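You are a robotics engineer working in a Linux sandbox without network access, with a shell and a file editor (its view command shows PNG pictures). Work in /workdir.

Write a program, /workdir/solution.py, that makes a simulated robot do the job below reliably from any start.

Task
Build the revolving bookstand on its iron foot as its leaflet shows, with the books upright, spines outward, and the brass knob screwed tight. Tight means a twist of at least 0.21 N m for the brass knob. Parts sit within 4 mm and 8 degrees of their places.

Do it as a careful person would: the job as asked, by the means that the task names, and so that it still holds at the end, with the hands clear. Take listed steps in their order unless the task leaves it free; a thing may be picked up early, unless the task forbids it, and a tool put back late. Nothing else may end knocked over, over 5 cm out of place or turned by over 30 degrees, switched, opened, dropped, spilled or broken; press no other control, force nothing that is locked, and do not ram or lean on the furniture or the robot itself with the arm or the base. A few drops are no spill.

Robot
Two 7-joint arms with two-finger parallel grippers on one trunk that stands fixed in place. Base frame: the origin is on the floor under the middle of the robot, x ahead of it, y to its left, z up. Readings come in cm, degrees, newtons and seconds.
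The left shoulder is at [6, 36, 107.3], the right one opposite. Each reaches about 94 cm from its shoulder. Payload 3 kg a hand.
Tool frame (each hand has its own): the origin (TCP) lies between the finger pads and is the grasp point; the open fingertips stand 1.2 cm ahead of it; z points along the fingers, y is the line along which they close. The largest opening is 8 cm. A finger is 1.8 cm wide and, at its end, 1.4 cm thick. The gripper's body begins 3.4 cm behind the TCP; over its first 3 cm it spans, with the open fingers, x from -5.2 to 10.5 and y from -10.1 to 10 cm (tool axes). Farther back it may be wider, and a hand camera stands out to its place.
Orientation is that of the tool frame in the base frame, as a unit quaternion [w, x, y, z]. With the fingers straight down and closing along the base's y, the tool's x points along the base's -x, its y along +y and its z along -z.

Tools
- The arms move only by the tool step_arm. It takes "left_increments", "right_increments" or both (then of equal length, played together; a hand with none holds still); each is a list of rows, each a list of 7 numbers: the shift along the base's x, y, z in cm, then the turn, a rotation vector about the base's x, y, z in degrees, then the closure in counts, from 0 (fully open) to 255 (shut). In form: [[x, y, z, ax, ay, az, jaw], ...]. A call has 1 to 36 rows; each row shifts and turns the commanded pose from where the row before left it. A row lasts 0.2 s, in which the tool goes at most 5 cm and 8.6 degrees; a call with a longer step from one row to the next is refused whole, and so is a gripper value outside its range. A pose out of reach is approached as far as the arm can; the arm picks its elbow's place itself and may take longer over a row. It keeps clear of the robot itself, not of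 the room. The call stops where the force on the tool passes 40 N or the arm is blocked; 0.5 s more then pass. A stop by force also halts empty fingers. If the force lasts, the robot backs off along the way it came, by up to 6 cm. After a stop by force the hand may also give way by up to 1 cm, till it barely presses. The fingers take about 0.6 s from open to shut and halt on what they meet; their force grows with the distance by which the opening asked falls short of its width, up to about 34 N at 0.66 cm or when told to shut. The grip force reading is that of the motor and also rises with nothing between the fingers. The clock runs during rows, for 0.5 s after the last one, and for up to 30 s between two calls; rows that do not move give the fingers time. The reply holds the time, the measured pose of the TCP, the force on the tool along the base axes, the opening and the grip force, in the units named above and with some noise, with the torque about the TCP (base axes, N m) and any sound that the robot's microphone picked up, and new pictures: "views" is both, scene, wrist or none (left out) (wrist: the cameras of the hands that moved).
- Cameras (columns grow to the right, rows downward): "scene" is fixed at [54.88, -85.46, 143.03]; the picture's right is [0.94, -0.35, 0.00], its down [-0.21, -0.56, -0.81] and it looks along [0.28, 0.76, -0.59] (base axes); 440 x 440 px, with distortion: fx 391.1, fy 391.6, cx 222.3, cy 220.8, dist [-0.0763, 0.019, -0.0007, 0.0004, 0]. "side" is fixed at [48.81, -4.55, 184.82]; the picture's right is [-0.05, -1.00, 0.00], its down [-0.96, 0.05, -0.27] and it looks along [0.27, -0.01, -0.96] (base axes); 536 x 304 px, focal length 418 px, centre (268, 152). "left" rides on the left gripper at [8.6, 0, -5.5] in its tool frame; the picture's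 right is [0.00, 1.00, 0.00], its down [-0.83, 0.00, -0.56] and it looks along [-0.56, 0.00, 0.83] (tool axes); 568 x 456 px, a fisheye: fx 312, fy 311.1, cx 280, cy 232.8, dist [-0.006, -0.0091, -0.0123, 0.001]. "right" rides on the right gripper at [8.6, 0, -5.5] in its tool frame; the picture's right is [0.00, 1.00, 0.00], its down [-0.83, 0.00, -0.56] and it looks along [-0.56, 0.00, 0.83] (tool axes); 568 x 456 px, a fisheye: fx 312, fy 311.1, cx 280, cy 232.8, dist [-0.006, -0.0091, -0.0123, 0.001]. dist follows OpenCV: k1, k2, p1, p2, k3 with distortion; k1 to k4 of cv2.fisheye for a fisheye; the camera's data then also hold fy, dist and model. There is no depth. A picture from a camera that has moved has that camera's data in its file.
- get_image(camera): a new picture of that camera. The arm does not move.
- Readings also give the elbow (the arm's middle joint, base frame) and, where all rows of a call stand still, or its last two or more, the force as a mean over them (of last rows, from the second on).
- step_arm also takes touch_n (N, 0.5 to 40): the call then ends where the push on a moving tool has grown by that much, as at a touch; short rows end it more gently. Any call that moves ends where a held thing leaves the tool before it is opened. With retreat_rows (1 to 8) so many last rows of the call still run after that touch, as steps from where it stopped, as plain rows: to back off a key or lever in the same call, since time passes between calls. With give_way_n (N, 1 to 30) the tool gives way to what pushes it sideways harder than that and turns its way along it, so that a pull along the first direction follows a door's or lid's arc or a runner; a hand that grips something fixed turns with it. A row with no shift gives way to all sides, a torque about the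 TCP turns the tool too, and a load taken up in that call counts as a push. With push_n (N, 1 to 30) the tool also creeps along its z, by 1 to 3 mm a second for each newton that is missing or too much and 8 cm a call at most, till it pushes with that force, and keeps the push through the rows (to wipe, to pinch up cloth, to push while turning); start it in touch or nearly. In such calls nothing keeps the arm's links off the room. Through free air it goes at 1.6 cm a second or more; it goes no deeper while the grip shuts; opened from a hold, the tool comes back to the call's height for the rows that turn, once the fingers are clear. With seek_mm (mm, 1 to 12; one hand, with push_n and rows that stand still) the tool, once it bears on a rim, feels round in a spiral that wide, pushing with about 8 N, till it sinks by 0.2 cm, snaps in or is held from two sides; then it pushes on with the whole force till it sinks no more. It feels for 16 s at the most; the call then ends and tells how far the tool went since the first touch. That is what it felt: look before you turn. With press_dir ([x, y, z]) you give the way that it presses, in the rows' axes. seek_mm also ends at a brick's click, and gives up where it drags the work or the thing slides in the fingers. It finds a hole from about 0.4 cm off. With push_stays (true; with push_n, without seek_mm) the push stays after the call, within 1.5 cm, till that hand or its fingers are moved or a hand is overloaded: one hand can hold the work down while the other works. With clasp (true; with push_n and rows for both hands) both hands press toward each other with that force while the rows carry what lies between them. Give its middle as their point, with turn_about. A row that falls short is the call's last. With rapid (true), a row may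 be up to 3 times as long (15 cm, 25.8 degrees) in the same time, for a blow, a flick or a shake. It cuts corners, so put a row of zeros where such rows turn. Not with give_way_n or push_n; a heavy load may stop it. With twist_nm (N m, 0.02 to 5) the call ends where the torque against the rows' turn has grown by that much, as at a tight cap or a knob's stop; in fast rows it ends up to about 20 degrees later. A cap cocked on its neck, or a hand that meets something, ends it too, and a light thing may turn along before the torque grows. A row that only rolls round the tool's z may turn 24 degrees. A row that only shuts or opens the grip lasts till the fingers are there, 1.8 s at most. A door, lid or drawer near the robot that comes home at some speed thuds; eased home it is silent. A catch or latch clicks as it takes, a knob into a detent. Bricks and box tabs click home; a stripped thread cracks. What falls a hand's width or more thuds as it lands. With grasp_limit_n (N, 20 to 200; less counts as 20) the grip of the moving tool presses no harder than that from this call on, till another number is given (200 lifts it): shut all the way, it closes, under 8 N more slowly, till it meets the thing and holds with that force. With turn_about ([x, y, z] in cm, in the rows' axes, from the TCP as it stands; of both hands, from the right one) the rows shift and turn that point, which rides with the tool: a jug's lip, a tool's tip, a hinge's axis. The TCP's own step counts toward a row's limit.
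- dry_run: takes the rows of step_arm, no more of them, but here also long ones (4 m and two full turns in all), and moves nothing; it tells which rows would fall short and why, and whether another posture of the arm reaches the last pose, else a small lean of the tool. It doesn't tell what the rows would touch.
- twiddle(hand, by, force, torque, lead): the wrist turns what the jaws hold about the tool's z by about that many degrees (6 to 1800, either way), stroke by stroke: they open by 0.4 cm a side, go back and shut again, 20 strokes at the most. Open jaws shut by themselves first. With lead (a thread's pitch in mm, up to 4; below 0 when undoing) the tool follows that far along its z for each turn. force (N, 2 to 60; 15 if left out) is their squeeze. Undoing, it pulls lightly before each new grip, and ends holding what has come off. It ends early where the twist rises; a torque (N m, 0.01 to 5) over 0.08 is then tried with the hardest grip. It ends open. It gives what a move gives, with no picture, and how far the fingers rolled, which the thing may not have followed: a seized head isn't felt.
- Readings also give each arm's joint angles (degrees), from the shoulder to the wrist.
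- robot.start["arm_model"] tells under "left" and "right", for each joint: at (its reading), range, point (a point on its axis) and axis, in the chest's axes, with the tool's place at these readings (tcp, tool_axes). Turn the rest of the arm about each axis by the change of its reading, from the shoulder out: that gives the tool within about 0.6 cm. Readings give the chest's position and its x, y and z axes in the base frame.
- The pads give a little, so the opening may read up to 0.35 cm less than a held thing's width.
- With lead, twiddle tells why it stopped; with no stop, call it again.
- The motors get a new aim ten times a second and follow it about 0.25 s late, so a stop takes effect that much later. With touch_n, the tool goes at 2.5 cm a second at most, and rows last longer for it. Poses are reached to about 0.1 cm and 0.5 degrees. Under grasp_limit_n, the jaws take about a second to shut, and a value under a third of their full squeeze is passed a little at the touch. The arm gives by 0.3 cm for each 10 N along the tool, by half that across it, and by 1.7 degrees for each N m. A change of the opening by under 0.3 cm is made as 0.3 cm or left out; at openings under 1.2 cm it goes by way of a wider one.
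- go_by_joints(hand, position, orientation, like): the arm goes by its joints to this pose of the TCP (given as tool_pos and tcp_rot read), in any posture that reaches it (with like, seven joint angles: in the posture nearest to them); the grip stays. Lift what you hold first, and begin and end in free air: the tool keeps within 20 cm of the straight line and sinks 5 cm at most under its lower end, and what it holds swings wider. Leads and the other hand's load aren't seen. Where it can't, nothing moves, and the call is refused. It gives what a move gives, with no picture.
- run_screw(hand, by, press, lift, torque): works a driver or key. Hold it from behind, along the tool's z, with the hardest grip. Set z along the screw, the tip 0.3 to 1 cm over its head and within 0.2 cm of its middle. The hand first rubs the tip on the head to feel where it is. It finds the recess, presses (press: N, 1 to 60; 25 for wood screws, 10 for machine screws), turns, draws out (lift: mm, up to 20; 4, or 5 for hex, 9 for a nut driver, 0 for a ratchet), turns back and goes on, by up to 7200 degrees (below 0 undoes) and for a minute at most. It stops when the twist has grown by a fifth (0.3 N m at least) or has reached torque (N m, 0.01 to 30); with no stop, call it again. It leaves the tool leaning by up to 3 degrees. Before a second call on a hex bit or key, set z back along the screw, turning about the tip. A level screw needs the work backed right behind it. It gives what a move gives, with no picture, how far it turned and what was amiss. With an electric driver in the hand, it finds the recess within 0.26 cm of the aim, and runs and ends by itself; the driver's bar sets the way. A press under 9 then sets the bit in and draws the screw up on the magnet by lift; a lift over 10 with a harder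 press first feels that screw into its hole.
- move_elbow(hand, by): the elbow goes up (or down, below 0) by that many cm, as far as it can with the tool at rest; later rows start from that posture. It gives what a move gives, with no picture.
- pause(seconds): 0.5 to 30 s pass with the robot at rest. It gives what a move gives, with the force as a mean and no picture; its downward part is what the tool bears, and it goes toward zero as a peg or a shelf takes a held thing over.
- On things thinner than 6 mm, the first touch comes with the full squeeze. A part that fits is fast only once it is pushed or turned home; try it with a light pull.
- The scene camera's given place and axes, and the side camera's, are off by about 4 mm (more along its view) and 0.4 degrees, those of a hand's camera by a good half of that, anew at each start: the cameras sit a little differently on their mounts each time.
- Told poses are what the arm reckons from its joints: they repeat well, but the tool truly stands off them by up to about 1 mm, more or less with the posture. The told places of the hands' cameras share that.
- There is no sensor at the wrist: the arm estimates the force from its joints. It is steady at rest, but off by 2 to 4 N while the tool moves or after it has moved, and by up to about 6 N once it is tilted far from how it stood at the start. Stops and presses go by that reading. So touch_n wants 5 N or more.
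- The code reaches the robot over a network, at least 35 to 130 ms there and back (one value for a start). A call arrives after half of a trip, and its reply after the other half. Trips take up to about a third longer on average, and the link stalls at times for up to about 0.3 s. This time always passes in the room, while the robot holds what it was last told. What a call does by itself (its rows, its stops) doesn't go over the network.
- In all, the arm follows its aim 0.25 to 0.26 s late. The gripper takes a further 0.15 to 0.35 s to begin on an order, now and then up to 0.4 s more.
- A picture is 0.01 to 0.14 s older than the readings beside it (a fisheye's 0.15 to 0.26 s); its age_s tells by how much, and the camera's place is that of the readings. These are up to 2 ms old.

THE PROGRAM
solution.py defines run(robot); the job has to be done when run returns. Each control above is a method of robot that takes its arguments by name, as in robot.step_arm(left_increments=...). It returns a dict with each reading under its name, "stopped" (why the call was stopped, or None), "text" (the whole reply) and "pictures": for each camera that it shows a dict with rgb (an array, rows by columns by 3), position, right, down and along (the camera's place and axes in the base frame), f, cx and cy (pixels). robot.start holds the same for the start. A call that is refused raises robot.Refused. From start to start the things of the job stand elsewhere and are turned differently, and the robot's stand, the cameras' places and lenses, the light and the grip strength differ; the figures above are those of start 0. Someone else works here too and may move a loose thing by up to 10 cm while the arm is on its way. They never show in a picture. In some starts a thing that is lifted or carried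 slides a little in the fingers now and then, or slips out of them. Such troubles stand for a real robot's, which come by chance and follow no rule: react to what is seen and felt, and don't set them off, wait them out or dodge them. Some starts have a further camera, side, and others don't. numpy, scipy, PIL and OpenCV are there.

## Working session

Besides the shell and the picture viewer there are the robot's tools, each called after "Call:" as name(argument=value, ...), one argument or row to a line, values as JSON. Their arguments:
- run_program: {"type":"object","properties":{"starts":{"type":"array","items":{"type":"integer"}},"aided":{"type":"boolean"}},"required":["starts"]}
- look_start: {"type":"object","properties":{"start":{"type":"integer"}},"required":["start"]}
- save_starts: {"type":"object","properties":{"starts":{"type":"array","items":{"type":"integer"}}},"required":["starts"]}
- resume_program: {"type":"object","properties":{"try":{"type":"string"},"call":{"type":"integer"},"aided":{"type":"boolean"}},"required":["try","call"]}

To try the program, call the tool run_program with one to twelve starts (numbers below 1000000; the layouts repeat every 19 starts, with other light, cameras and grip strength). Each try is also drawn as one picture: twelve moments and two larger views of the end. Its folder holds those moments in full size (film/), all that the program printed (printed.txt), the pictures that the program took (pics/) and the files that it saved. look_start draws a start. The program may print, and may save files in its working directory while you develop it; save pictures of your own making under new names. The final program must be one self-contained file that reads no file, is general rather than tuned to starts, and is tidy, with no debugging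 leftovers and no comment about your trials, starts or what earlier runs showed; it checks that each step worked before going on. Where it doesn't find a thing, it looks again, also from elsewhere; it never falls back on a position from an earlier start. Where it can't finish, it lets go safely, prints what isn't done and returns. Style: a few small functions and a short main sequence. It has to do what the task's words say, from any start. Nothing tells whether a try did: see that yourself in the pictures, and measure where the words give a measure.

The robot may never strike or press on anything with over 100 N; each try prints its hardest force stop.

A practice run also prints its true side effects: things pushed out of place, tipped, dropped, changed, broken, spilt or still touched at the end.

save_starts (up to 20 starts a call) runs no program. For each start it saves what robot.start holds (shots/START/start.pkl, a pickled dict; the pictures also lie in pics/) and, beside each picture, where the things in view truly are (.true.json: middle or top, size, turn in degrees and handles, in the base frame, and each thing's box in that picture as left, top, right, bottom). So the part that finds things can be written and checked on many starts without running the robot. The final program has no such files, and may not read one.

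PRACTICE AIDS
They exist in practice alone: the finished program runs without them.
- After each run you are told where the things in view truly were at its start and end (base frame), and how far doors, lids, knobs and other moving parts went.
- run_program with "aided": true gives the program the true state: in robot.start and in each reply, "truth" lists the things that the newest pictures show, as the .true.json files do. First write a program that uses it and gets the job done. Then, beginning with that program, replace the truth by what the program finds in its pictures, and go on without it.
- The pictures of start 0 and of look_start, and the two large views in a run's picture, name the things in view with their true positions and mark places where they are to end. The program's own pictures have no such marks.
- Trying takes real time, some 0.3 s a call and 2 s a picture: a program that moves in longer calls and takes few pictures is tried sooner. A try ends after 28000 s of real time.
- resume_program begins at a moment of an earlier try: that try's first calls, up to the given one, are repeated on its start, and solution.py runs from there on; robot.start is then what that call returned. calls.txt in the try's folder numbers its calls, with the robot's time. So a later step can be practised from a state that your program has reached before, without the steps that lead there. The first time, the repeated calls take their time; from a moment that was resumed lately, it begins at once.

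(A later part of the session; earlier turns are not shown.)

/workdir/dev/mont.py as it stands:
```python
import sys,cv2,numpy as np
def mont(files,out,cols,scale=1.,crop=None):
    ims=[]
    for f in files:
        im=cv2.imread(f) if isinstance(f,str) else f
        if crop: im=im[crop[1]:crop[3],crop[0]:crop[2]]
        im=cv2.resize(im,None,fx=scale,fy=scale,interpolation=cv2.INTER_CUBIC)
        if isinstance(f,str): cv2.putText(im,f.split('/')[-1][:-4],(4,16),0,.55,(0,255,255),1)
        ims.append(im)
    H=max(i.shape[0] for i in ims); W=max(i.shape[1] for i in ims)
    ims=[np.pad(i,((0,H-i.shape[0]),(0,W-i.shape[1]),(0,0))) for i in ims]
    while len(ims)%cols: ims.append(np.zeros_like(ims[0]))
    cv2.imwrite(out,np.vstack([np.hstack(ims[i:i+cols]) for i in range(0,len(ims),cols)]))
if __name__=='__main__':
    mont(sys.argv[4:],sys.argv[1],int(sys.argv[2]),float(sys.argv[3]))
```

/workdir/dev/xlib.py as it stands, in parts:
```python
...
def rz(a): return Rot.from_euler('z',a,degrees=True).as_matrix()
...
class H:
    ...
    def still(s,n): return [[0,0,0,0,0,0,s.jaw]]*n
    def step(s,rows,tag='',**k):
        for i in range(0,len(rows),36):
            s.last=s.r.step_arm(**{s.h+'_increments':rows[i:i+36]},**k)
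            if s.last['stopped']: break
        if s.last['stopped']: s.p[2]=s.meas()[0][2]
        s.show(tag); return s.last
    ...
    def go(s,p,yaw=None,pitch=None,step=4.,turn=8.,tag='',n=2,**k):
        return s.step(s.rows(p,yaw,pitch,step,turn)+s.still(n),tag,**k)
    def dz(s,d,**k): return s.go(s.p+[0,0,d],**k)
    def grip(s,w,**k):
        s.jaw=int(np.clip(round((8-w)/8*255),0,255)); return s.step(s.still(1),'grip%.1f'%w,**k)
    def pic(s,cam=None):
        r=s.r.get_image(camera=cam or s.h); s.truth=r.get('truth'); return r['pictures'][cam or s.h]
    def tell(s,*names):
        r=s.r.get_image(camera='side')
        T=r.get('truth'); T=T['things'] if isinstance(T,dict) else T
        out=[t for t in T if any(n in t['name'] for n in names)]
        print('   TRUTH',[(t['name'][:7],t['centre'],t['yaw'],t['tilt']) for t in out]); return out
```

Call:
run_program(
  starts=[0],
  aided=true,
)

```text
start 0: the program ran to its end; ended at 52 s after 32 calls; force stops 0; side effects: none; picture: runs/007_start0/film.png
truly, at the start (base frame, cm): iron foot middle [74.1, -4.2, 77.4], turned -142.0 degrees; turning shelf middle [81.0, 15.0, 81.6], turned -88.0 degrees; divider panel middle [73.5, 29.5, 79.8], turned -90.0 degrees; divider panel middle [77.8, 29.5, 79.8], turned -90.0 degrees; divider panel middle [82.1, 29.5, 79.8], turned -90.0 degrees; divider panel middle [86.4, 29.5, 79.8], turned -90.0 degrees; corner post middle [73.5, -42.0, 80.1], turned -90.0 degrees; corner post middle [77.8, -42.0, 80.1], turned -90.0 degrees; corner post middle [82.1, -42.0, 80.1], turned -90.0 degrees; corner post middle [86.4, -42.0, 80.1], turned -90.0 degrees; red miniature book middle [60.0, 12.1, 78.7], turned 31.0 degrees; red miniature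 book middle [60.6, -32.8, 78.7], turned -90.0 degrees; blue miniature book middle [72.4, -23.7, 78.7], turned 62.0 degrees; blue miniature book middle [69.0, 25.9, 78.7], turned -13.0 degrees; yellow miniature book middle [57.6, -6.2, 78.7], turned 137.0 degrees; yellow miniature book middle [70.3, -32.3, 78.7], turned -177.0 degrees
truly, at the end (base frame, cm): iron foot middle [72.1, -7.0, 77.4], turned -142.0 degrees; turning shelf middle [72.0, -7.0, 83.6], turned -120.0 degrees; divider panel middle [73.5, 29.5, 79.8], turned -90.0 degrees; divider panel middle [77.8, 29.5, 79.8], turned -90.0 degrees; divider panel middle [82.1, 29.5, 79.8], turned -90.0 degrees; divider panel middle [86.4, 29.5, 79.8], turned -90.0 degrees; corner post middle [73.5, -42.0, 80.1], turned -90.0 degrees; corner post middle [77.8, -42.0, 80.1], turned -90.0 degrees; corner post middle [82.1, -42.0, 80.1], turned -90.0 degrees; corner post middle [86.4, -42.0, 80.1], turned -90.0 degrees; red miniature book middle [60.0, 12.1, 78.7], turned 31.0 degrees; red miniature book middle [60.6, -32.8, 78.7], turned -90.0 degrees; blue miniature book middle [72.4, -23.7, 78.7], turned 62.0 degrees; blue miniature book middle [69.0, 25.9, 78.7], turned -13.0 degrees; yellow miniature book middle [57.6, -6.2, 78.7], turned 137.0 degrees; yellow miniature book middle [70.3, -32.3, 78.7], turned -177.0 degrees
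, -0.6, -0.7] Tz 0.02 o 8.0 g 0.0
 r [74.13 -4.19 91.97] [0.  0.1 0. ] F [1.1, -0.3, -0.3] Tz -0.1 o 8.0 g 0.2
grip3.0 r [74.13 -4.21 91.97] [0. 0. 0.] F [1.1, -0.5, -0.4] Tz -0.1 o 3.07 g 0.1
 r [74.17 -4.22 78.5 ] [0. 0. 0.] F [0.7, -0.4, -0.4] Tz -0.02 o 3.07 g 0.0
grip0.0 r [74.17 -4.22 78.51] [0. 0. 0.] F [1.8, 0.7, -0.6] Tz -0.03 o 1.19 g 34.2
lift r [74.12 -4.23 79.92] [0.  0.1 0. ] F [0.3, -0.5, -11.8] Tz -0.15 o 1.19 g 34.1
 r [68.53 -6.01 79.96] [0.  0.1 0. ] F [0.0, -0.9, -12.5] Tz -0.12 o 1.19 g 34.3
 r [72.06 -7.03 79.91] [0.  0.1 0. ] F [-0.6, -0.8, -12.6] Tz -0.11 o 1.19 g 33.8
down r [72.13 -6.99 78.49] [0. 0. 0.] F [0.9, -2.2, -10.5] Tz -0.06 o 1.19 g 33.6 stopped in row 8 (right hand): the force on the tool changed by as much as was asked; the commanded pose now lies on the row's line, as far along as the tool got
grip3.0 r [72.17 -6.99 78.56] [0. 0. 0.] F [0.5, -1.1, -0.3] Tz -0.16 o 2.99 g 0.1
 r [72.1  -6.95 92.54] [0.  0.1 0. ] F [0.0, -2.0, 0.4] Tz -0.3 o 2.99 g 0.0
 r [ 55.09 -35.98  99.95] [0. 0. 0.] F [-0.5, -0.5, -0.2] Tz -0.19 o 2.99 g 0.0
   TRUTH [('iron fo', [72.1, -7.0, 77.4], -142.0, 0)]
 l [81.02 14.98 94.95] [-0.2  0.   2.1] F [1.3, 0.8, 0.9] Tz 0.0 o 8.0 g 0.1
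grip4.0 l [81.01 15.   94.92] [-0.2  0.1  2.1] F [0.8, 0.6, 1.0] Tz 0.01 o 4.0 g 0.1
 l [81.02 15.02 86.01] [-0.2  0.1  2.1] F [0.1, 0.5, 1.3] Tz 0.0 o 4.0 g 0.0
grip0.0 l [81.02 15.03 86.01] [-0.2  0.1  2.1] F [0.1, 0.5, 1.4] Tz -0.02 o 2.96 g 33.6
lift l [81.01 15.08 92.96] [-0.2  0.1  2.1] F [-0.6, 0.6, -3.2] Tz -0.01 o 1.77 g 33.3
 l [71.98 -7.08 91.94] [ -0.3   0.3 -29.7] F [0.4, -0.8, -2.3] Tz 0.09 o 1.77 g 34.5
down l [72.03 -7.   88.2 ] [ -0.1   0.2 -29.7] F [2.2, 2.0, 0.3] Tz 0.17 o 1.77 g 33.7 stopped in row 15 (left hand): the force on the tool changed by as much as was asked; the commanded pose now lies on the row's line, as far along as the tool got
 l [72.02 -7.03 88.21] [ -0.1   0.2 -29.7] F [2.4, 3.6, 0.3] Tz 0.18 o 1.77 g 33.9
turn l [72.05 -7.05 88.23] [ 0.1 -0.1 -0.2] F [0.9, 1.9, -1.8] Tz 0.11 o 1.77 g 34.1
turn l [72.03 -7.04 88.21] [  0.1   0.1 -29.9] F [1.1, 1.8, -1.2] Tz -0.07 o 1.77 g 34.3
grip4.0 l [72.   -7.04 88.26] [  0.1   0.1 -29.9] F [0.0, -0.8, 1.1] Tz -0.08 o 3.97 g 0.1
 l [72.03 -7.08 96.25] [  0.1   0.1 -29.9] F [0.8, -0.7, 0.0] Tz 0.09 o 3.97 g 0.1
 l [ 59.99  19.96 100.01] [-0.2 -0.2  0.2] F [-0.1, -0.4, 0.4] Tz -0.01 o 3.97 g 0.1
   TRUTH [('iron fo', [72.1, -7.0, 77.4], -142.0, 0), ('turning', [72.0, -7.0, 83.6], -120.0, 0)]
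```

```bash
cd /workdir; cat runs/007_start0*/printed.txt; python3 dev/mont.py v/b.png 3 1 $(ls runs/007_start0*/pics/*.png | grep -v 000_)
```

```text
 l [ 55.03  30.01 102.02] [-0.1  0.   0.2] F [1.1, -0.6, -0.7] Tz 0.02 o 8.0 g 0.0
 r [74.13 -4.19 91.97] [0.  0.1 0. ] F [1.1, -0.3, -0.3] Tz -0.1 o 8.0 g 0.2
grip3.0 r [74.13 -4.21 91.97] [0. 0. 0.] F [1.1, -0.5, -0.4] Tz -0.1 o 3.07 g 0.1
 r [74.17 -4.22 78.5 ] [0. 0. 0.] F [0.7, -0.4, -0.4] Tz -0.02 o 3.07 g 0.0
grip0.0 r [74.17 -4.22 78.51] [0. 0. 0.] F [1.8, 0.7, -0.6] Tz -0.03 o 1.19 g 34.2
lift r [74.12 -4.23 79.92] [0.  0.1 0. ] F [0.3, -0.5, -11.8] Tz -0.15 o 1.19 g 34.1
 r [68.53 -6.01 79.96] [0.  0.1 0. ] F [0.0, -0.9, -12.5] Tz -0.12 o 1.19 g 34.3
 r [72.06 -7.03 79.91] [0.  0.1 0. ] F [-0.6, -0.8, -12.6] Tz -0.11 o 1.19 g 33.8
down r [72.13 -6.99 78.49] [0. 0. 0.] F [0.9, -2.2, -10.5] Tz -0.06 o 1.19 g 33.6 stopped in row 8 (right hand): the force on the tool changed by as much as was asked; the commanded pose now lies on the row's line, as far along as the tool got
grip3.0 r [72.17 -6.99 78.56] [0. 0. 0.] F [0.5, -1.1, -0.3] Tz -0.16 o 2.99 g 0.1
 r [72.1  -6.95 92.54] [0.  0.1 0. ] F [0.0, -2.0, 0.4] Tz -0.3 o 2.99 g 0.0
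 r [ 55.09 -35.98  99.95] [0. 0. 0.] F [-0.5, -0.5, -0.2] Tz -0.19 o 2.99 g 0.0
   TRUTH [('iron fo', [72.1, -7.0, 77.4], -142.0, 0)]
 l [81.02 14.98 94.95] [-0.2  0.   2.1] F [1.3, 0.8, 0.9] Tz 0.0 o 8.0 g 0.1
grip4.0 l [81.01 15.   94.92] [-0.2  0.1  2.1] F [0.8, 0.6, 1.0] Tz 0.01 o 4.0 g 0.1
 l [81.02 15.02 86.01] [-0.2  0.1  2.1] F [0.1, 0.5, 1.3] Tz 0.0 o 4.0 g 0.0
grip0.0 l [81.02 15.03 86.01] [-0.2  0.1  2.1] F [0.1, 0.5, 1.4] Tz -0.02 o 2.96 g 33.6
lift l [81.01 15.08 92.96] [-0.2  0.1  2.1] F [-0.6, 0.6, -3.2] Tz -0.01 o 1.77 g 33.3
 l [71.98 -7.08 91.94] [ -0.3   0.3 -29.7] F [0.4, -0.8, -2.3] Tz 0.09 o 1.77 g 34.5
down l [72.03 -7.   88.2 ] [ -0.1   0.2 -29.7] F [2.2, 2.0, 0.3] Tz 0.17 o 1.77 g 33.7 stopped in row 15 (left hand): the force on the tool changed by as much as was asked; the commanded pose now lies on the row's line, as far along as the tool got
 l [72.02 -7.03 88.21] [ -0.1   0.2 -29.7] F [2.4, 3.6, 0.3] Tz 0.18 o 1.77 g 33.9
turn l [72.05 -7.05 88.23] [ 0.1 -0.1 -0.2] F [0.9, 1.9, -1.8] Tz 0.11 o 1.77 g 34.1
turn l [72.03 -7.04 88.21] [  0.1   0.1 -29.9] F [1.1, 1.8, -1.2] Tz -0.07 o 1.77 g 34.3
grip4.0 l [72.   -7.04 88.26] [  0.1   0.1 -29.9] F [0.0, -0.8, 1.1] Tz -0.08 o 3.97 g 0.1
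 l [72.03 -7.08 96.25] [  0.1   0.1 -29.9] F [0.8, -0.7, 0.0] Tz 0.09 o 3.97 g 0.1
 l [ 59.99  19.96 100.01] [-0.2 -0.2  0.2] F [-0.1, -0.4, 0.4] Tz -0.01 o 3.97 g 0.1
   TRUTH [('iron fo', [72.1, -7.0, 77.4], -142.0, 0), ('turning', [72.0, -7.0, 83.6], -120.0, 0)]
```

```bash
cd /workdir
cat > dev/e5.py <<'E'
def bay(c,a,u,w,z): return rz(a)@[u,w,0]+[c[0],c[1],z]
def run(robot):
    L=H(robot,'left'); R=H(robot,'right'); c=(72.04,-7.02)
    L.grip(2.4); L.go([73.5,29.5,92],-90,0); L.go([73.5,29.5,84.5]); L.pic(); L.grip(0); L.dz(1.5,step=.3,tag='lift'); L.dz(10); L.pic()
    p=bay(c,150,4.47,1.1,95); L.go(p,-30); L.go([p[0],p[1],88.2]); L.pic()
    L.go([p[0],p[1],86],step=.15,touch_n=10,tag='insert'); L.step(L.still(3)); L.pic(); L.tell('div','shelf')
    L.dz(-.6,step=.2,tag='press'); L.dz(.6,step=.2); L.grip(2.4); L.dz(8); L.pic(); L.go([60,20,100],0); L.tell('div','shelf')
    R.grip(3); R.go([73.5,-42,92],0,0); R.go([73.5,-42,84.6]); R.pic(); R.grip(0); R.dz(1.5,step=.3,tag='lift'); R.dz(10); R.pic()
    p=bay(c,240,6.6,-6.6,95); R.go(p,15); R.go([p[0],p[1],88.1]); R.pic()
    R.go([p[0],p[1],86],step=.15,touch_n=10,tag='insert'); R.step(R.still(3)); R.pic(); R.tell('post','shelf')
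    R.dz(-.6,step=.2,tag='press'); R.dz(.6,step=.2); R.grip(3); R.dz(8); R.pic(); R.go([55,-30,100],0); R.tell('post','shelf')
E
cat dev/xlib.py dev/e5.py > solution.py
```

```text
(no output)
```

Call:
resume_program(
  try="runs/007_start0",
  call=31,
  aided=true,
)

```text
start 0: the program ran to its end; ended at 108 s after 44 calls; force stops 0; side effects: none; picture: runs/008_start0/film.png
truly, at the start (base frame, cm): iron foot middle [74.1, -4.2, 77.4], turned -142.0 degrees; turning shelf middle [81.0, 15.0, 81.6], turned -88.0 degrees; divider panel middle [73.5, 29.5, 79.8], turned -90.0 degrees; divider panel middle [77.8, 29.5, 79.8], turned -90.0 degrees; divider panel middle [82.1, 29.5, 79.8], turned -90.0 degrees; divider panel middle [86.4, 29.5, 79.8], turned -90.0 degrees; corner post middle [73.5, -42.0, 80.1], turned -90.0 degrees; corner post middle [77.8, -42.0, 80.1], turned -90.0 degrees; corner post middle [82.1, -42.0, 80.1], turned -90.0 degrees; corner post middle [86.4, -42.0, 80.1], turned -90.0 degrees; red miniature book middle [60.0, 12.1, 78.7], turned 31.0 degrees; red miniature book middle [60.6, -32.8, 78.7], turned -90.0 degrees; blue miniature book middle [72.4, -23.7, 78.7], turned 62.0 degrees; blue miniature book middle [69.0, 25.9, 78.7], turned -13.0 degrees; yellow miniature book middle [57.6, -6.2, 78.7], turned 137.0 degrees; yellow miniature book middle [70.3, -32.3, 78.7], turned -177.0 degrees
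truly, at the end (base frame, cm): iron foot middle [72.1, -7.0, 77.4], turned -142.0 degrees; turning shelf middle [72.1, -7.0, 83.6], turned -120.0 degrees; divider panel middle [67.8, -5.7, 82.0], turned -30.0 degrees; divider panel middle [77.8, 29.5, 79.8], turned -90.0 degrees; divider panel middle [82.1, 29.5, 79.8], turned -90.0 degrees; divider panel middle [86.4, 29.5, 79.8], turned -90.0 degrees; corner post middle [63.1, -9.3, 82.1], turned -75.0 degrees; corner post middle [77.8, -42.0, 80.1], turned -90.0 degrees; corner post middle [82.1, -42.0, 80.1], turned -90.0 degrees; corner post middle [86.4, -42.0, 80.1], turned -90.0 degrees; red miniature book middle [60.0, 12.1, 78.7], turned 31.0 degrees; red miniature book middle [60.6, -32.8, 78.7], turned -90.0 degrees; blue miniature book middle [72.4, -23.7, 78.7], turned 62.0 degrees; blue miniature book middle [69.0, 25.9, 78.7], turned -13.0 degrees; yellow miniature book middle [57.6, -6.2, 78.7], turned 137.0 degrees; yellow miniature book middle [70.3, -32.3, 78.7], turned -177.0 degrees
 -30.0, 0), ('divider', [77.8, 29.5, 79.8], -90.0, 0), ('divider', [82.1, 29.5, 79.8], -90.0, 0), ('divider', [86.4, 29.5, 79.8], -90.0, 0)]
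press l [67.63 -5.88 87.63] [ -0.1   0.1 -30.5] F [0.1, -0.2, 11.5] Tz -0.02 o 0.72 g 34.0
 l [67.61 -5.83 87.63] [ -0.1   0.2 -30.5] F [0.7, -0.3, 1.1] Tz 0.01 o 0.72 g 33.7
grip2.4 l [67.61 -5.83 87.63] [ -0.2   0.2 -30. ] F [0.5, -0.4, 0.1] Tz -0.01 o 2.44 g 0.0
 l [67.63 -5.83 95.63] [ -0.2   0.2 -30. ] F [1.3, 0.6, 0.8] Tz 0.09 o 2.44 g 0.0
 l [59.9  19.94 99.92] [-0.1  0.1 -0.2] F [-0.2, 1.9, 0.8] Tz 0.04 o 2.44 g 0.1
   TRUTH [('turning', [72.0, -7.0, 83.6], -120.0, 0), ('divider', [67.7, -5.8, 82.0], -30.0, 0), ('divider', [77.8, 29.5, 79.8], -90.0, 0), ('divider', [82.1, 29.5, 79.8], -90.0, 0), ('divider', [86.4, 29.5, 79.8], -90.0, 0)]
grip3.0 r [ 55.16 -35.95  99.96] [0. 0. 0.] F [-0.1, -0.7, 0.4] Tz 0.06 o 2.99 g 0.0
 r [ 73.44 -41.98  91.95] [0. 0. 0.] F [1.1, -0.5, -0.4] Tz -0.42 o 2.99 g 0.1
 r [ 73.43 -42.01  84.58] [0. 0. 0.] F [0.1, 0.2, -0.2] Tz -0.2 o 2.99 g 0.1
grip0.0 r [ 73.43 -42.01  84.6 ] [0. 0. 0.] F [0.2, 0.1, 0.0] Tz -0.2 o 1.19 g 34.0
lift r [ 73.43 -42.01  86.06] [0. 0. 0.] F [0.0, 0.1, 0.1] Tz -0.27 o 1.19 g 34.4
 r [ 73.47 -41.98  96.13] [0. 0. 0.] F [0.6, -0.4, 1.2] Tz -0.16 o 1.19 g 33.9
 r [63.05 -9.39 94.98] [ 0.2 -0.1 14.9] F [0.4, -0.5, -0.2] Tz 0.02 o 1.19 g 34.3
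 r [63.04 -9.41 88.05] [ 0.2 -0.1 14.9] F [0.4, -0.2, 0.1] Tz -0.18 o 1.19 g 33.4
insert r [63.09 -9.39 86.36] [ 0.2 -0.4 14.9] F [-0.1, -0.8, 6.8] Tz -0.06 o 1.19 g 33.5
 r [63.09 -9.39 86.34] [ 0.2 -0.4 14.9] F [-0.1, -0.9, 6.6] Tz -0.06 o 1.19 g 34.1
   TRUTH [('turning', [71.7, -7.1, 83.9], -120.0, 4), ('corner ', [63.1, -9.3, 81.8], -75.0, 0), ('corner ', [77.8, -42.0, 80.1], -90.0, 0), ('corner ', [82.1, -42.0, 80.1], -90.0, 0), ('corner ', [86.4, -42.0, 80.1], -90.0, 0)]
press r [63.2  -9.38 86.3 ] [ 0.2 -0.6 14.9] F [-1.3, -1.8, 15.6] Tz -0.06 o 1.19 g 34.4
 r [63.13 -9.39 86.28] [ 0.3 -0.3 14.9] F [0.0, -0.5, 5.5] Tz -0.12 o 1.19 g 33.9
grip3.0 r [63.16 -9.37 86.4 ] [ 0.2 -0.4 14.9] F [0.8, -0.3, -0.2] Tz -0.18 o 2.99 g 0.1
 r [63.04 -9.43 94.02] [ 0.2  0.1 15.1] F [0.0, -0.3, -0.6] Tz -0.18 o 2.99 g 0.1
 r [ 54.98 -30.03  99.99] [-0.  -0.1  0.1] F [0.3, 0.6, 0.4] Tz -0.15 o 2.99 g 0.0
   TRUTH [('turning', [72.1, -7.0, 83.6], -120.0, 0), ('corner ', [63.1, -9.3, 82.1], -75.0, 0), ('corner ', [77.8, -42.0, 80.1], -90.0, 0), ('corner ', [82.1, -42.0, 80.1], -90.0, 0), ('corner ', [86.4, -42.0, 80.1], -90.0, 0)]
```

```bash
cd /workdir; head -12 runs/008_start0*/printed.txt | cut -c1-330; python3 dev/mont.py v/b.png 3 1.1 $(ls runs/008_start0*/pics/*.png | grep -v '000_\|side\|scene' | grep -v 'xx' | sed -n '1,40p' | tail -10 | sed '1d')
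```

```text
grip2.4 l [60.   19.93 99.99] [-0.1 -0.2  0.2] F [-0.1, -0.6, 0.4] Tz -0.03 o 2.38 g 0.0
 l [73.48 29.47 91.94] [  0.1   0.2 -90.5] F [-1.1, 0.0, -0.2] Tz 0.02 o 2.38 g 0.0
 l [73.46 29.48 84.41] [  0.1   0.2 -90.3] F [1.2, 0.2, 2.0] Tz 0.06 o 2.38 g 0.1
grip0.0 l [73.46 29.48 84.42] [ -0.    0.3 -90.3] F [1.1, 0.1, 2.2] Tz 0.06 o 0.72 g 33.6
lift l [73.41 29.47 85.95] [  0.1   0.2 -90.3] F [0.2, 0.4, -1.1] Tz -0.11 o 0.72 g 33.6
 l [73.43 29.46 95.91] [  0.1   0.2 -90.3] F [-0.2, -0.2, -0.9] Tz -0.02 o 0.72 g 33.9
 l [67.59 -5.82 94.94] [ -0.1   0.2 -30.5] F [0.3, -0.4, 1.0] Tz 0.0 o 0.72 g 33.9
 l [67.6  -5.84 88.17] [ -0.1   0.2 -30.5] F [-0.3, -0.1, 2.0] Tz 0.05 o 0.72 g 34.0
insert l [67.63 -5.87 87.63] [ -0.1   0.2 -30.5] F [0.8, -1.1, 2.3] Tz 0.01 o 0.72 g 34.4 stopped in row 9 (left hand): the force on the tool changed by as much as was asked; the commanded pose now lies on the row's line, as far along as the tool got
 l [67.63 -5.87 87.63] [ -0.1   0.2 -30.5] F [0.6, -1.0, 2.3] Tz 0.0 o 0.72 g 33.8
   TRUTH [('turning', [72.0, -7.0, 83.6], -120.0, 0), ('divider', [67.6, -5.9, 83.0], -30.0, 0), ('divider', [77.8, 29.5, 79.8], -90.0, 0), ('divider', [82.1, 29.5, 79.8], -90.0, 0), ('divider', [86.4, 29.5, 79.8], -90.0, 0)]
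press l [67.63 -5.88 87.63] [ -0.1   0.1 -30.5] F [0.1, -0.2, 11.5] Tz -0.02 o 0.72 g 34.0
```

View /workdir/v/b.png

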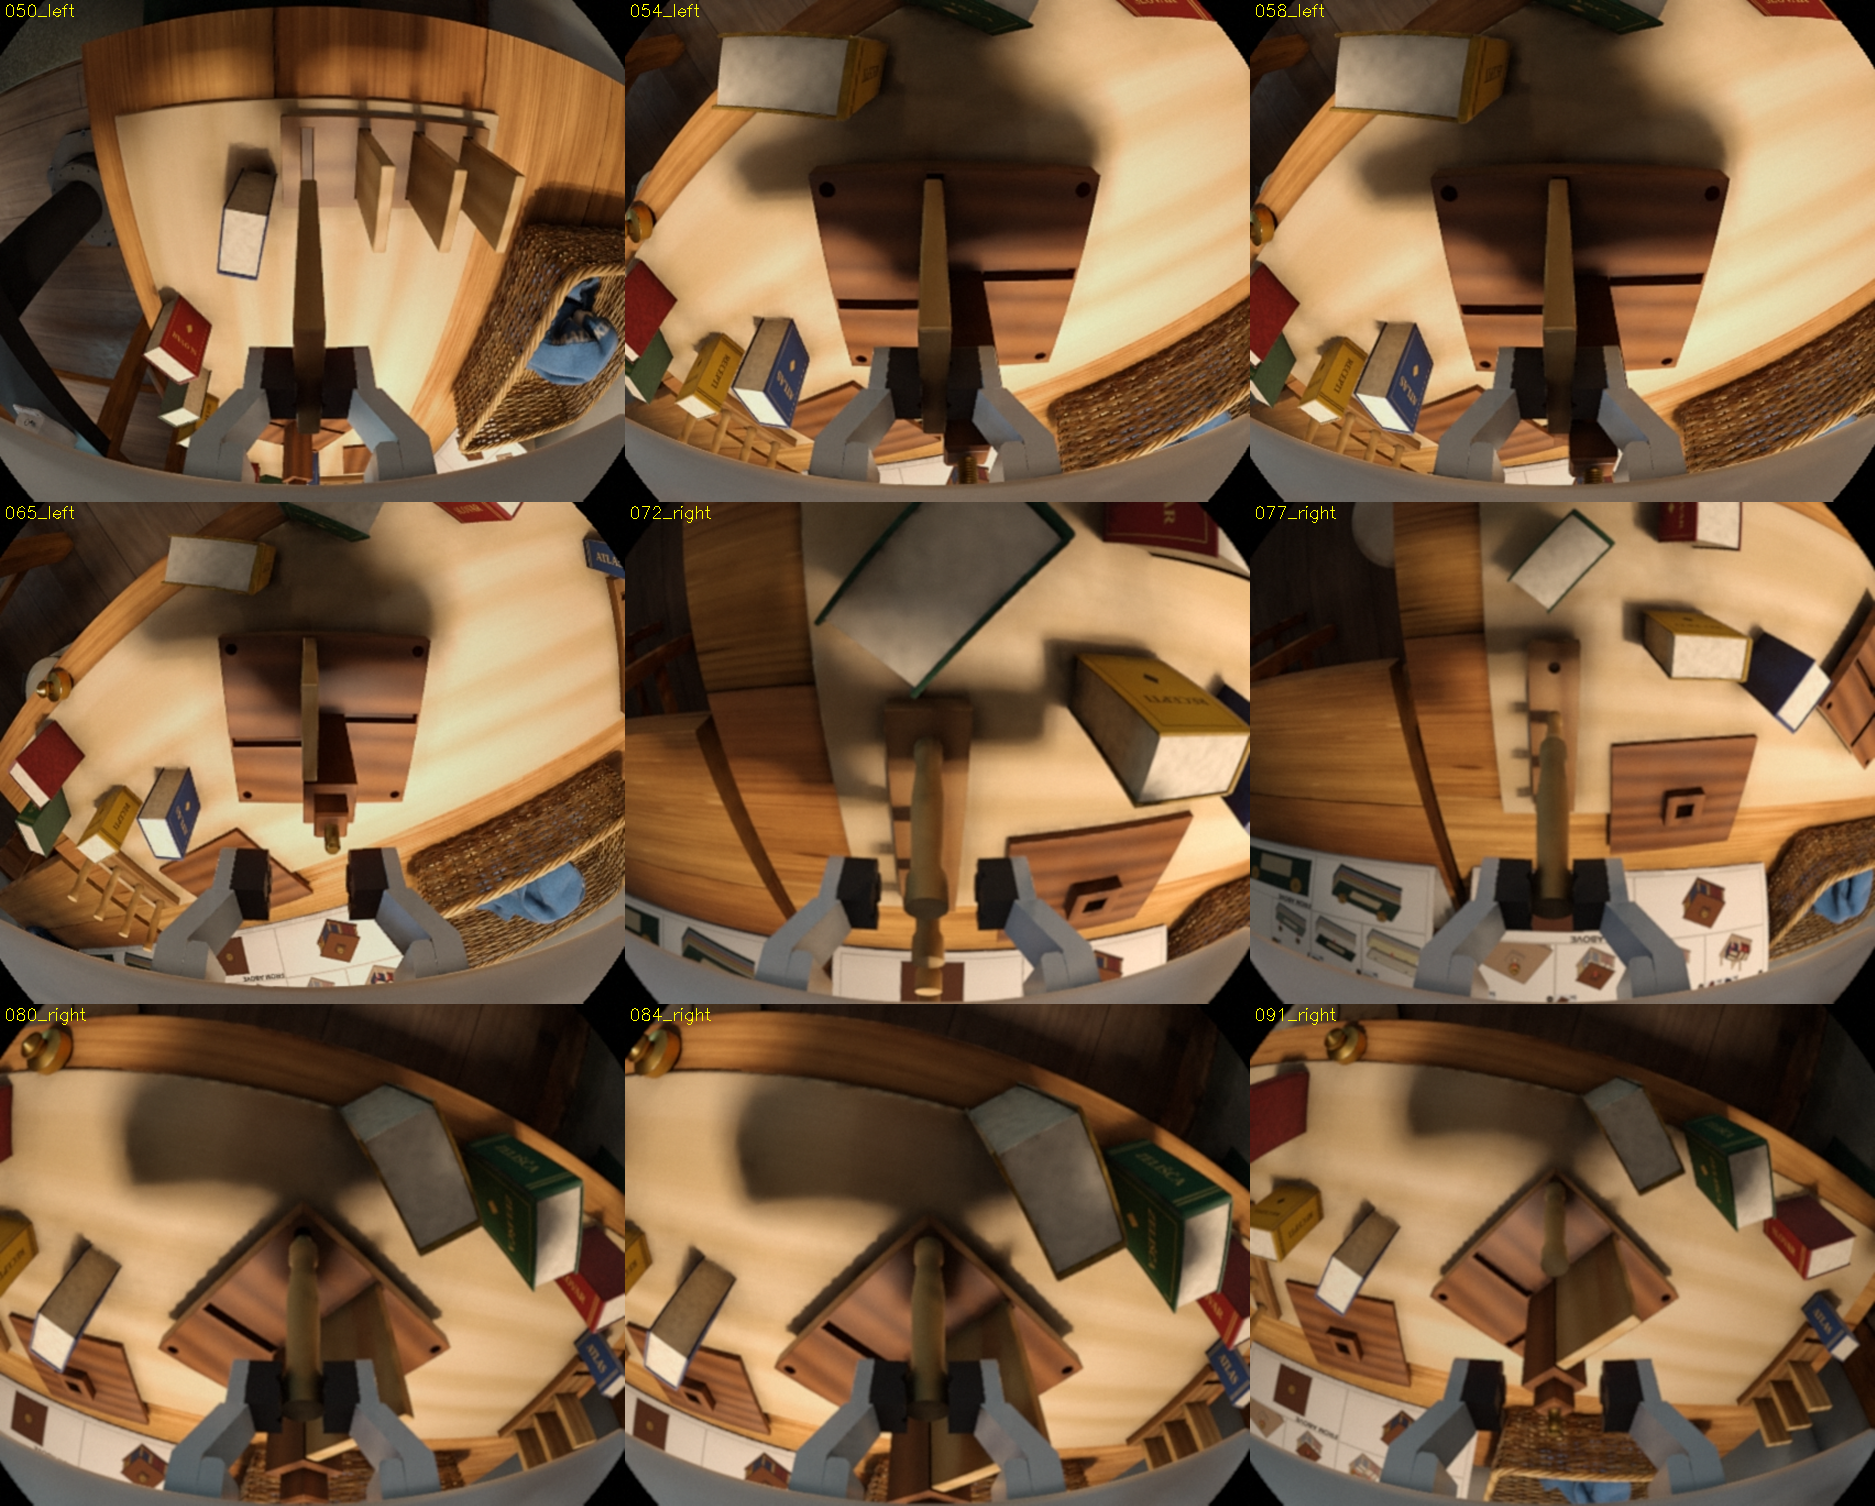

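```bash
cd /workdir; tail -2 runs/008_start0/calls.txt
cat > dev/e6.py <<'E'
def bay(c,a,u,w,z): return rz(a)@[u,w,0]+[c[0],c[1],z]
def run(robot):
    L=H(robot,'left'); R=H(robot,'right'); c=(72.04,-7.02)
    R.grip(4.5); R.go([58.15,-32.8,92],0,0); R.go([58.15,-32.8,81.9]); R.grip(0); R.dz(10); R.pic()
    R.go(bay(c,240,13.4,-4.2,93),60); R.go(bay(c,240,13.4,-4.2,85.5)); R.pic(); R.go(bay(c,240,8.5,-4.2,85.5),step=1); R.go(bay(c,240,8.5,-4.2,85.28),step=.2); R.grip(4.2); R.pic(); R.tell('red','shelf')
    R.go(bay(c,240,10.6,-4.2,85.3),step=1); R.grip(.6); R.go(bay(c,240,10.6,-4.2,83.8)); R.go(bay(c,240,8.1,-4.2,83.8),step=.3); R.pic(); R.tell('red','shelf'); R.go(bay(c,240,10.6,-4.2,83.8)); R.dz(10); R.pic(); R.tell('red','shelf')
    R.go([55,-30,100],0)
    L.go([77.8,29.5,92],-90,0); L.go([77.8,29.5,84.5]); L.grip(0); L.dz(12); L.go([68,0,108],-90); 
    R.grip(8); R.go([66,-12,98],90,56); R.pic(); L.go(L.p,-180); R.pic(); R.go([60,-30,100],0,0);
    L.go([77.8,29.5,96],-90);  L.go([77.8,29.5,84.6]); L.grip(2.4); L.dz(10)
    R.grip(3); R.go([77.8,-42,92],0,0); R.go([77.8,-42,84.6]); R.grip(0); R.dz(12); R.go([68,0,108],90)
    L.grip(8); L.go([66,11,99],-90,56); L.pic(); 
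E
cat dev/xlib.py dev/e6.py > solution.py
```

```text
74 107.6 s step_arm
75 107.7 s get_image
```

Call:
resume_program(
  try="runs/008_start0",
  call=75,
  aided=true,
)

```text
start 0: the program ran to its end; ended at 185 s after 49 calls; force stops 0; side effects: case post is still touched; picture: runs/009_start0/film.png
truly, at the start (base frame, cm): iron foot middle [74.1, -4.2, 77.4], turned -142.0 degrees; turning shelf middle [81.0, 15.0, 81.6], turned -88.0 degrees; divider panel middle [73.5, 29.5, 79.8], turned -90.0 degrees; divider panel middle [77.8, 29.5, 79.8], turned -90.0 degrees; divider panel middle [82.1, 29.5, 79.8], turned -90.0 degrees; divider panel middle [86.4, 29.5, 79.8], turned -90.0 degrees; corner post middle [73.5, -42.0, 80.1], turned -90.0 degrees; corner post middle [77.8, -42.0, 80.1], turned -90.0 degrees; corner post middle [82.1, -42.0, 80.1], turned -90.0 degrees; corner post middle [86.4, -42.0, 80.1], turned -90.0 degrees; red miniature book middle [60.0, 12.1, 78.7], turned 31.0 degrees; red miniature book middle [60.6, -32.8, 78.7], turned -90.0 degrees; blue miniature book middle [72.4, -23.7, 78.7], turned 62.0 degrees; blue miniature book middle [69.0, 25.9, 78.7], turned -13.0 degrees; yellow miniature book middle [57.6, -6.2, 78.7], turned 137.0 degrees; yellow miniature book middle [70.3, -32.3, 78.7], turned -177.0 degrees
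truly, at the end (base frame, cm): iron foot middle [72.1, -7.0, 77.4], turned -142.0 degrees; turning shelf middle [72.1, -7.0, 83.6], turned -120.0 degrees; divider panel middle [72.9, 29.4, 79.8], turned -90.0 degrees; divider panel middle [77.9, 29.5, 79.8], turned -90.0 degrees; divider panel middle [82.1, 29.5, 79.8], turned -90.0 degrees; divider panel middle [86.4, 29.5, 79.8], turned -90.0 degrees; corner post middle [63.1, -9.3, 82.1], turned -75.0 degrees; corner post middle [68.0, -0.1, 103.5], turned 0.0 degrees; corner post middle [82.1, -42.0, 80.1], turned -90.0 degrees; corner post middle [86.4, -42.0, 80.1], turned -90.0 degrees; red miniature book middle [60.0, 12.1, 78.7], turned 31.0 degrees; red miniature book middle [66.2, -8.8, 82.1], turned -30.0 degrees; blue miniature book middle [72.4, -23.7, 78.7], turned 62.0 degrees; blue miniature book middle [69.0, 25.9, 78.7], turned -13.0 degrees; yellow miniature book middle [57.6, -6.2, 78.7], turned 137.0 degrees; yellow miniature book middle [70.3, -32.3, 78.7], turned -177.0 degrees
 Tz -0.1 o 0.61 g 0.1
 r [ 64.3  -12.02  83.78] [-0.2 -0.3 59.7] F [-0.2, -0.3, -0.1] Tz -0.09 o 0.61 g 0.0
   TRUTH [('turning', [72.1, -7.0, 83.6], -120.0, 0), ('red min', [60.0, 12.1, 78.7], 31.0, 0), ('red min', [66.2, -8.8, 82.1], -30.0, 0)]
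 r [ 63.03 -14.17  83.82] [-0.2 -0.3 59.7] F [0.1, -0.3, -0.2] Tz -0.23 o 0.61 g 0.1
 r [ 63.08 -14.15  93.8 ] [-0.2 -0.3 59.7] F [-0.7, -1.0, -0.5] Tz 0.01 o 0.61 g 0.1
   TRUTH [('turning', [72.1, -7.0, 83.6], -120.0, 0), ('red min', [60.0, 12.1, 78.7], 31.0, 0), ('red min', [66.2, -8.8, 82.1], -30.0, 0)]
 r [ 54.95 -30.06 100.04] [-0.2 -0.5  0.1] F [1.1, 0.0, 0.1] Tz -0.23 o 0.61 g 0.1
 l [77.82 29.53 92.  ] [ -0.1  -0.1 -89.9] F [-0.1, 0.4, 0.9] Tz 0.05 o 2.41 g 0.0
 l [77.89 29.57 84.48] [ -0.1  -0.1 -89.8] F [1.0, 0.7, 2.1] Tz 0.07 o 2.41 g 0.0
grip0.0 l [77.88 29.57 84.49] [ -0.   -0.2 -89.8] F [1.0, 0.7, 2.2] Tz 0.07 o 0.72 g 33.6
 l [77.82 29.58 96.54] [ -0.1  -0.1 -89.8] F [-0.9, 1.0, 1.3] Tz 0.11 o 0.7 g 34.1
 l [ 6.7980e+01 -2.0000e-02  1.0802e+02] [ -0.   -0.2 -89.8] F [0.0, 0.9, 0.8] Tz 0.03 o 0.7 g 33.7
grip8.0 r [ 54.97 -30.08 100.02] [-0.2 -0.5  0.1] F [-0.1, -0.3, 0.6] Tz -0.32 o 8.0 g 0.1
 r [ 66.1  -11.97  98.07] [  0.  -56.4  90. ] F [-0.4, -1.7, -1.4] Tz -0.1 o 8.0 g 0.1
 l [6.8020e+01 2.0000e-02 1.0799e+02] [-1.000e-01  1.000e-01 -1.795e+02] F [-0.2, -2.1, 0.5] Tz 0.05 o 0.7 g 33.8
 r [ 60.06 -30.08  99.99] [-0.1 -0.5 -0.1] F [-0.9, 0.3, -0.1] Tz -0.21 o 8.0 g 0.0
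 l [77.88 29.49 96.06] [  0.2  -0.1 -90. ] F [0.7, 0.1, 1.3] Tz 0.06 o 0.7 g 33.5
 l [77.89 29.52 84.57] [  0.2  -0.1 -90.1] F [0.0, -0.6, 1.5] Tz 0.02 o 0.7 g 34.0
grip2.4 l [77.89 29.52 84.58] [  0.2  -0.1 -90.1] F [0.1, -0.5, 1.8] Tz 0.02 o 2.41 g 0.0
 l [77.8  29.51 94.58] [  0.2  -0.1 -90.1] F [-0.6, -0.6, 2.0] Tz 0.01 o 2.41 g 0.0
grip3.0 r [ 60.03 -30.09 100.02] [-0.1 -0.5  0. ] F [0.6, -0.7, -0.6] Tz -0.15 o 2.96 g 0.0
 r [ 77.85 -42.09  92.01] [ 0.  -0.5  0. ] F [0.3, 0.4, 0.3] Tz -0.31 o 2.96 g 0.1
 r [ 77.84 -42.07  84.67] [-0.1 -0.5  0. ] F [0.2, -0.2, 0.0] Tz -0.21 o 2.96 g 0.0
grip0.0 r [ 77.83 -42.07  84.68] [-0.1 -0.5  0. ] F [0.2, -0.4, 0.1] Tz -0.21 o 1.19 g 34.1
 r [ 77.85 -42.07  96.71] [-0.1 -0.5  0. ] F [0.5, 0.1, -0.7] Tz -0.25 o 1.19 g 34.0
 r [ 6.8020e+01 -7.0000e-02  1.0806e+02] [-0.2 -0.1 89.8] F [-0.4, 0.4, -0.5] Tz -0.3 o 1.19 g 34.3
grip8.0 l [77.83 29.52 94.56] [  0.2  -0.1 -90.1] F [0.7, -0.6, 2.1] Tz 0.01 o 8.0 g 0.0
 l [65.99 11.06 99.05] [ -0.1 -56.  -89.9] F [2.1, 2.4, -0.3] Tz -0.07 o 8.0 g 0.0
```

```bash
cd /workdir; head -24 runs/009_start0*/printed.txt | cut -c1-230; python3 dev/mont.py v/b.png 3 1.1 $(ls runs/009_start0*/pics/*.png | grep -v '000_\|side\|scene' | tail -8)
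```

```text
grip4.5 r [ 54.95 -29.99 100.  ] [0.1 0.3 0.1] F [0.4, 0.0, 0.4] Tz -0.05 o 4.49 g 0.0
 r [ 58.13 -32.82  91.96] [-0.1 -0.2  0.1] F [0.1, 0.2, -0.1] Tz -0.15 o 4.49 g 0.1
 r [ 58.12 -32.77  81.87] [-0.1 -0.2  0.1] F [0.0, -0.4, -0.4] Tz 0.04 o 4.49 g 0.0
grip0.0 r [ 58.11 -32.78  81.88] [-0.1 -0.2  0.1] F [-0.2, -0.2, -0.2] Tz 0.04 o 2.99 g 34.2
 r [ 58.13 -32.85  91.88] [-0.1 -0.1  0.1] F [0.3, -0.8, -1.3] Tz -0.2 o 2.99 g 34.1
 r [ 61.7  -16.54  92.98] [-0.2 -0.3 59.7] F [-1.0, -0.3, -1.4] Tz -0.16 o 2.99 g 33.5
 r [ 61.66 -16.58  85.47] [-0.2 -0.3 59.7] F [0.9, -0.2, -1.7] Tz -0.15 o 2.99 g 33.6
 r [ 64.11 -12.33  85.49] [-0.2 -0.3 59.7] F [0.8, 0.0, -1.0] Tz -0.05 o 2.99 g 33.7
 r [ 64.11 -12.37  85.28] [-0.2 -0.3 59.7] F [0.3, 0.7, -0.6] Tz -0.09 o 2.99 g 33.8
grip4.2 r [ 64.16 -12.25  85.31] [-0.2 -0.3 59.7] F [0.6, 0.2, 0.3] Tz -0.08 o 4.21 g 0.1
   TRUTH [('turning', [72.1, -7.0, 83.6], -120.0, 0), ('red min', [60.0, 12.1, 78.7], 31.0, 0), ('red min', [65.4, -10.1, 82.1], -30.0, 0)]
 r [ 63.02 -14.2   85.25] [-0.2 -0.3 59.7] F [0.2, 0.2, 0.6] Tz -0.22 o 4.21 g 0.1
grip0.6 r [ 63.07 -14.16  85.28] [-0.2 -0.3 59.7] F [-0.2, 0.0, 0.8] Tz -0.27 o 0.61 g 0.1
 r [ 63.07 -14.13  83.8 ] [-0.2 -0.3 59.7] F [-0.5, -0.8, 0.3] Tz -0.1 o 0.61 g 0.1
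 r [ 64.3  -12.02  83.78] [-0.2 -0.3 59.7] F [-0.2, -0.3, -0.1] Tz -0.09 o 0.61 g 0.0
   TRUTH [('turning', [72.1, -7.0, 83.6], -120.0, 0), ('red min', [60.0, 12.1, 78.7], 31.0, 0), ('red min', [66.2, -8.8, 82.1], -30.0, 0)]
 r [ 63.03 -14.17  83.82] [-0.2 -0.3 59.7] F [0.1, -0.3, -0.2] Tz -0.23 o 0.61 g 0.1
 r [ 63.08 -14.15  93.8 ] [-0.2 -0.3 59.7] F [-0.7, -1.0, -0.5] Tz 0.01 o 0.61 g 0.1
   TRUTH [('turning', [72.1, -7.0, 83.6], -120.0, 0), ('red min', [60.0, 12.1, 78.7], 31.0, 0), ('red min', [66.2, -8.8, 82.1], -30.0, 0)]
 r [ 54.95 -30.06 100.04] [-0.2 -0.5  0.1] F [1.1, 0.0, 0.1] Tz -0.23 o 0.61 g 0.1
 l [77.82 29.53 92.  ] [ -0.1  -0.1 -89.9] F [-0.1, 0.4, 0.9] Tz 0.05 o 2.41 g 0.0
 l [77.89 29.57 84.48] [ -0.1  -0.1 -89.8] F [1.0, 0.7, 2.1] Tz 0.07 o 2.41 g 0.0
grip0.0 l [77.88 29.57 84.49] [ -0.   -0.2 -89.8] F [1.0, 0.7, 2.2] Tz 0.07 o 0.72 g 33.6
 l [77.82 29.58 96.54] [ -0.1  -0.1 -89.8] F [-0.9, 1.0, 1.3] Tz 0.11 o 0.7 g 34.1
```

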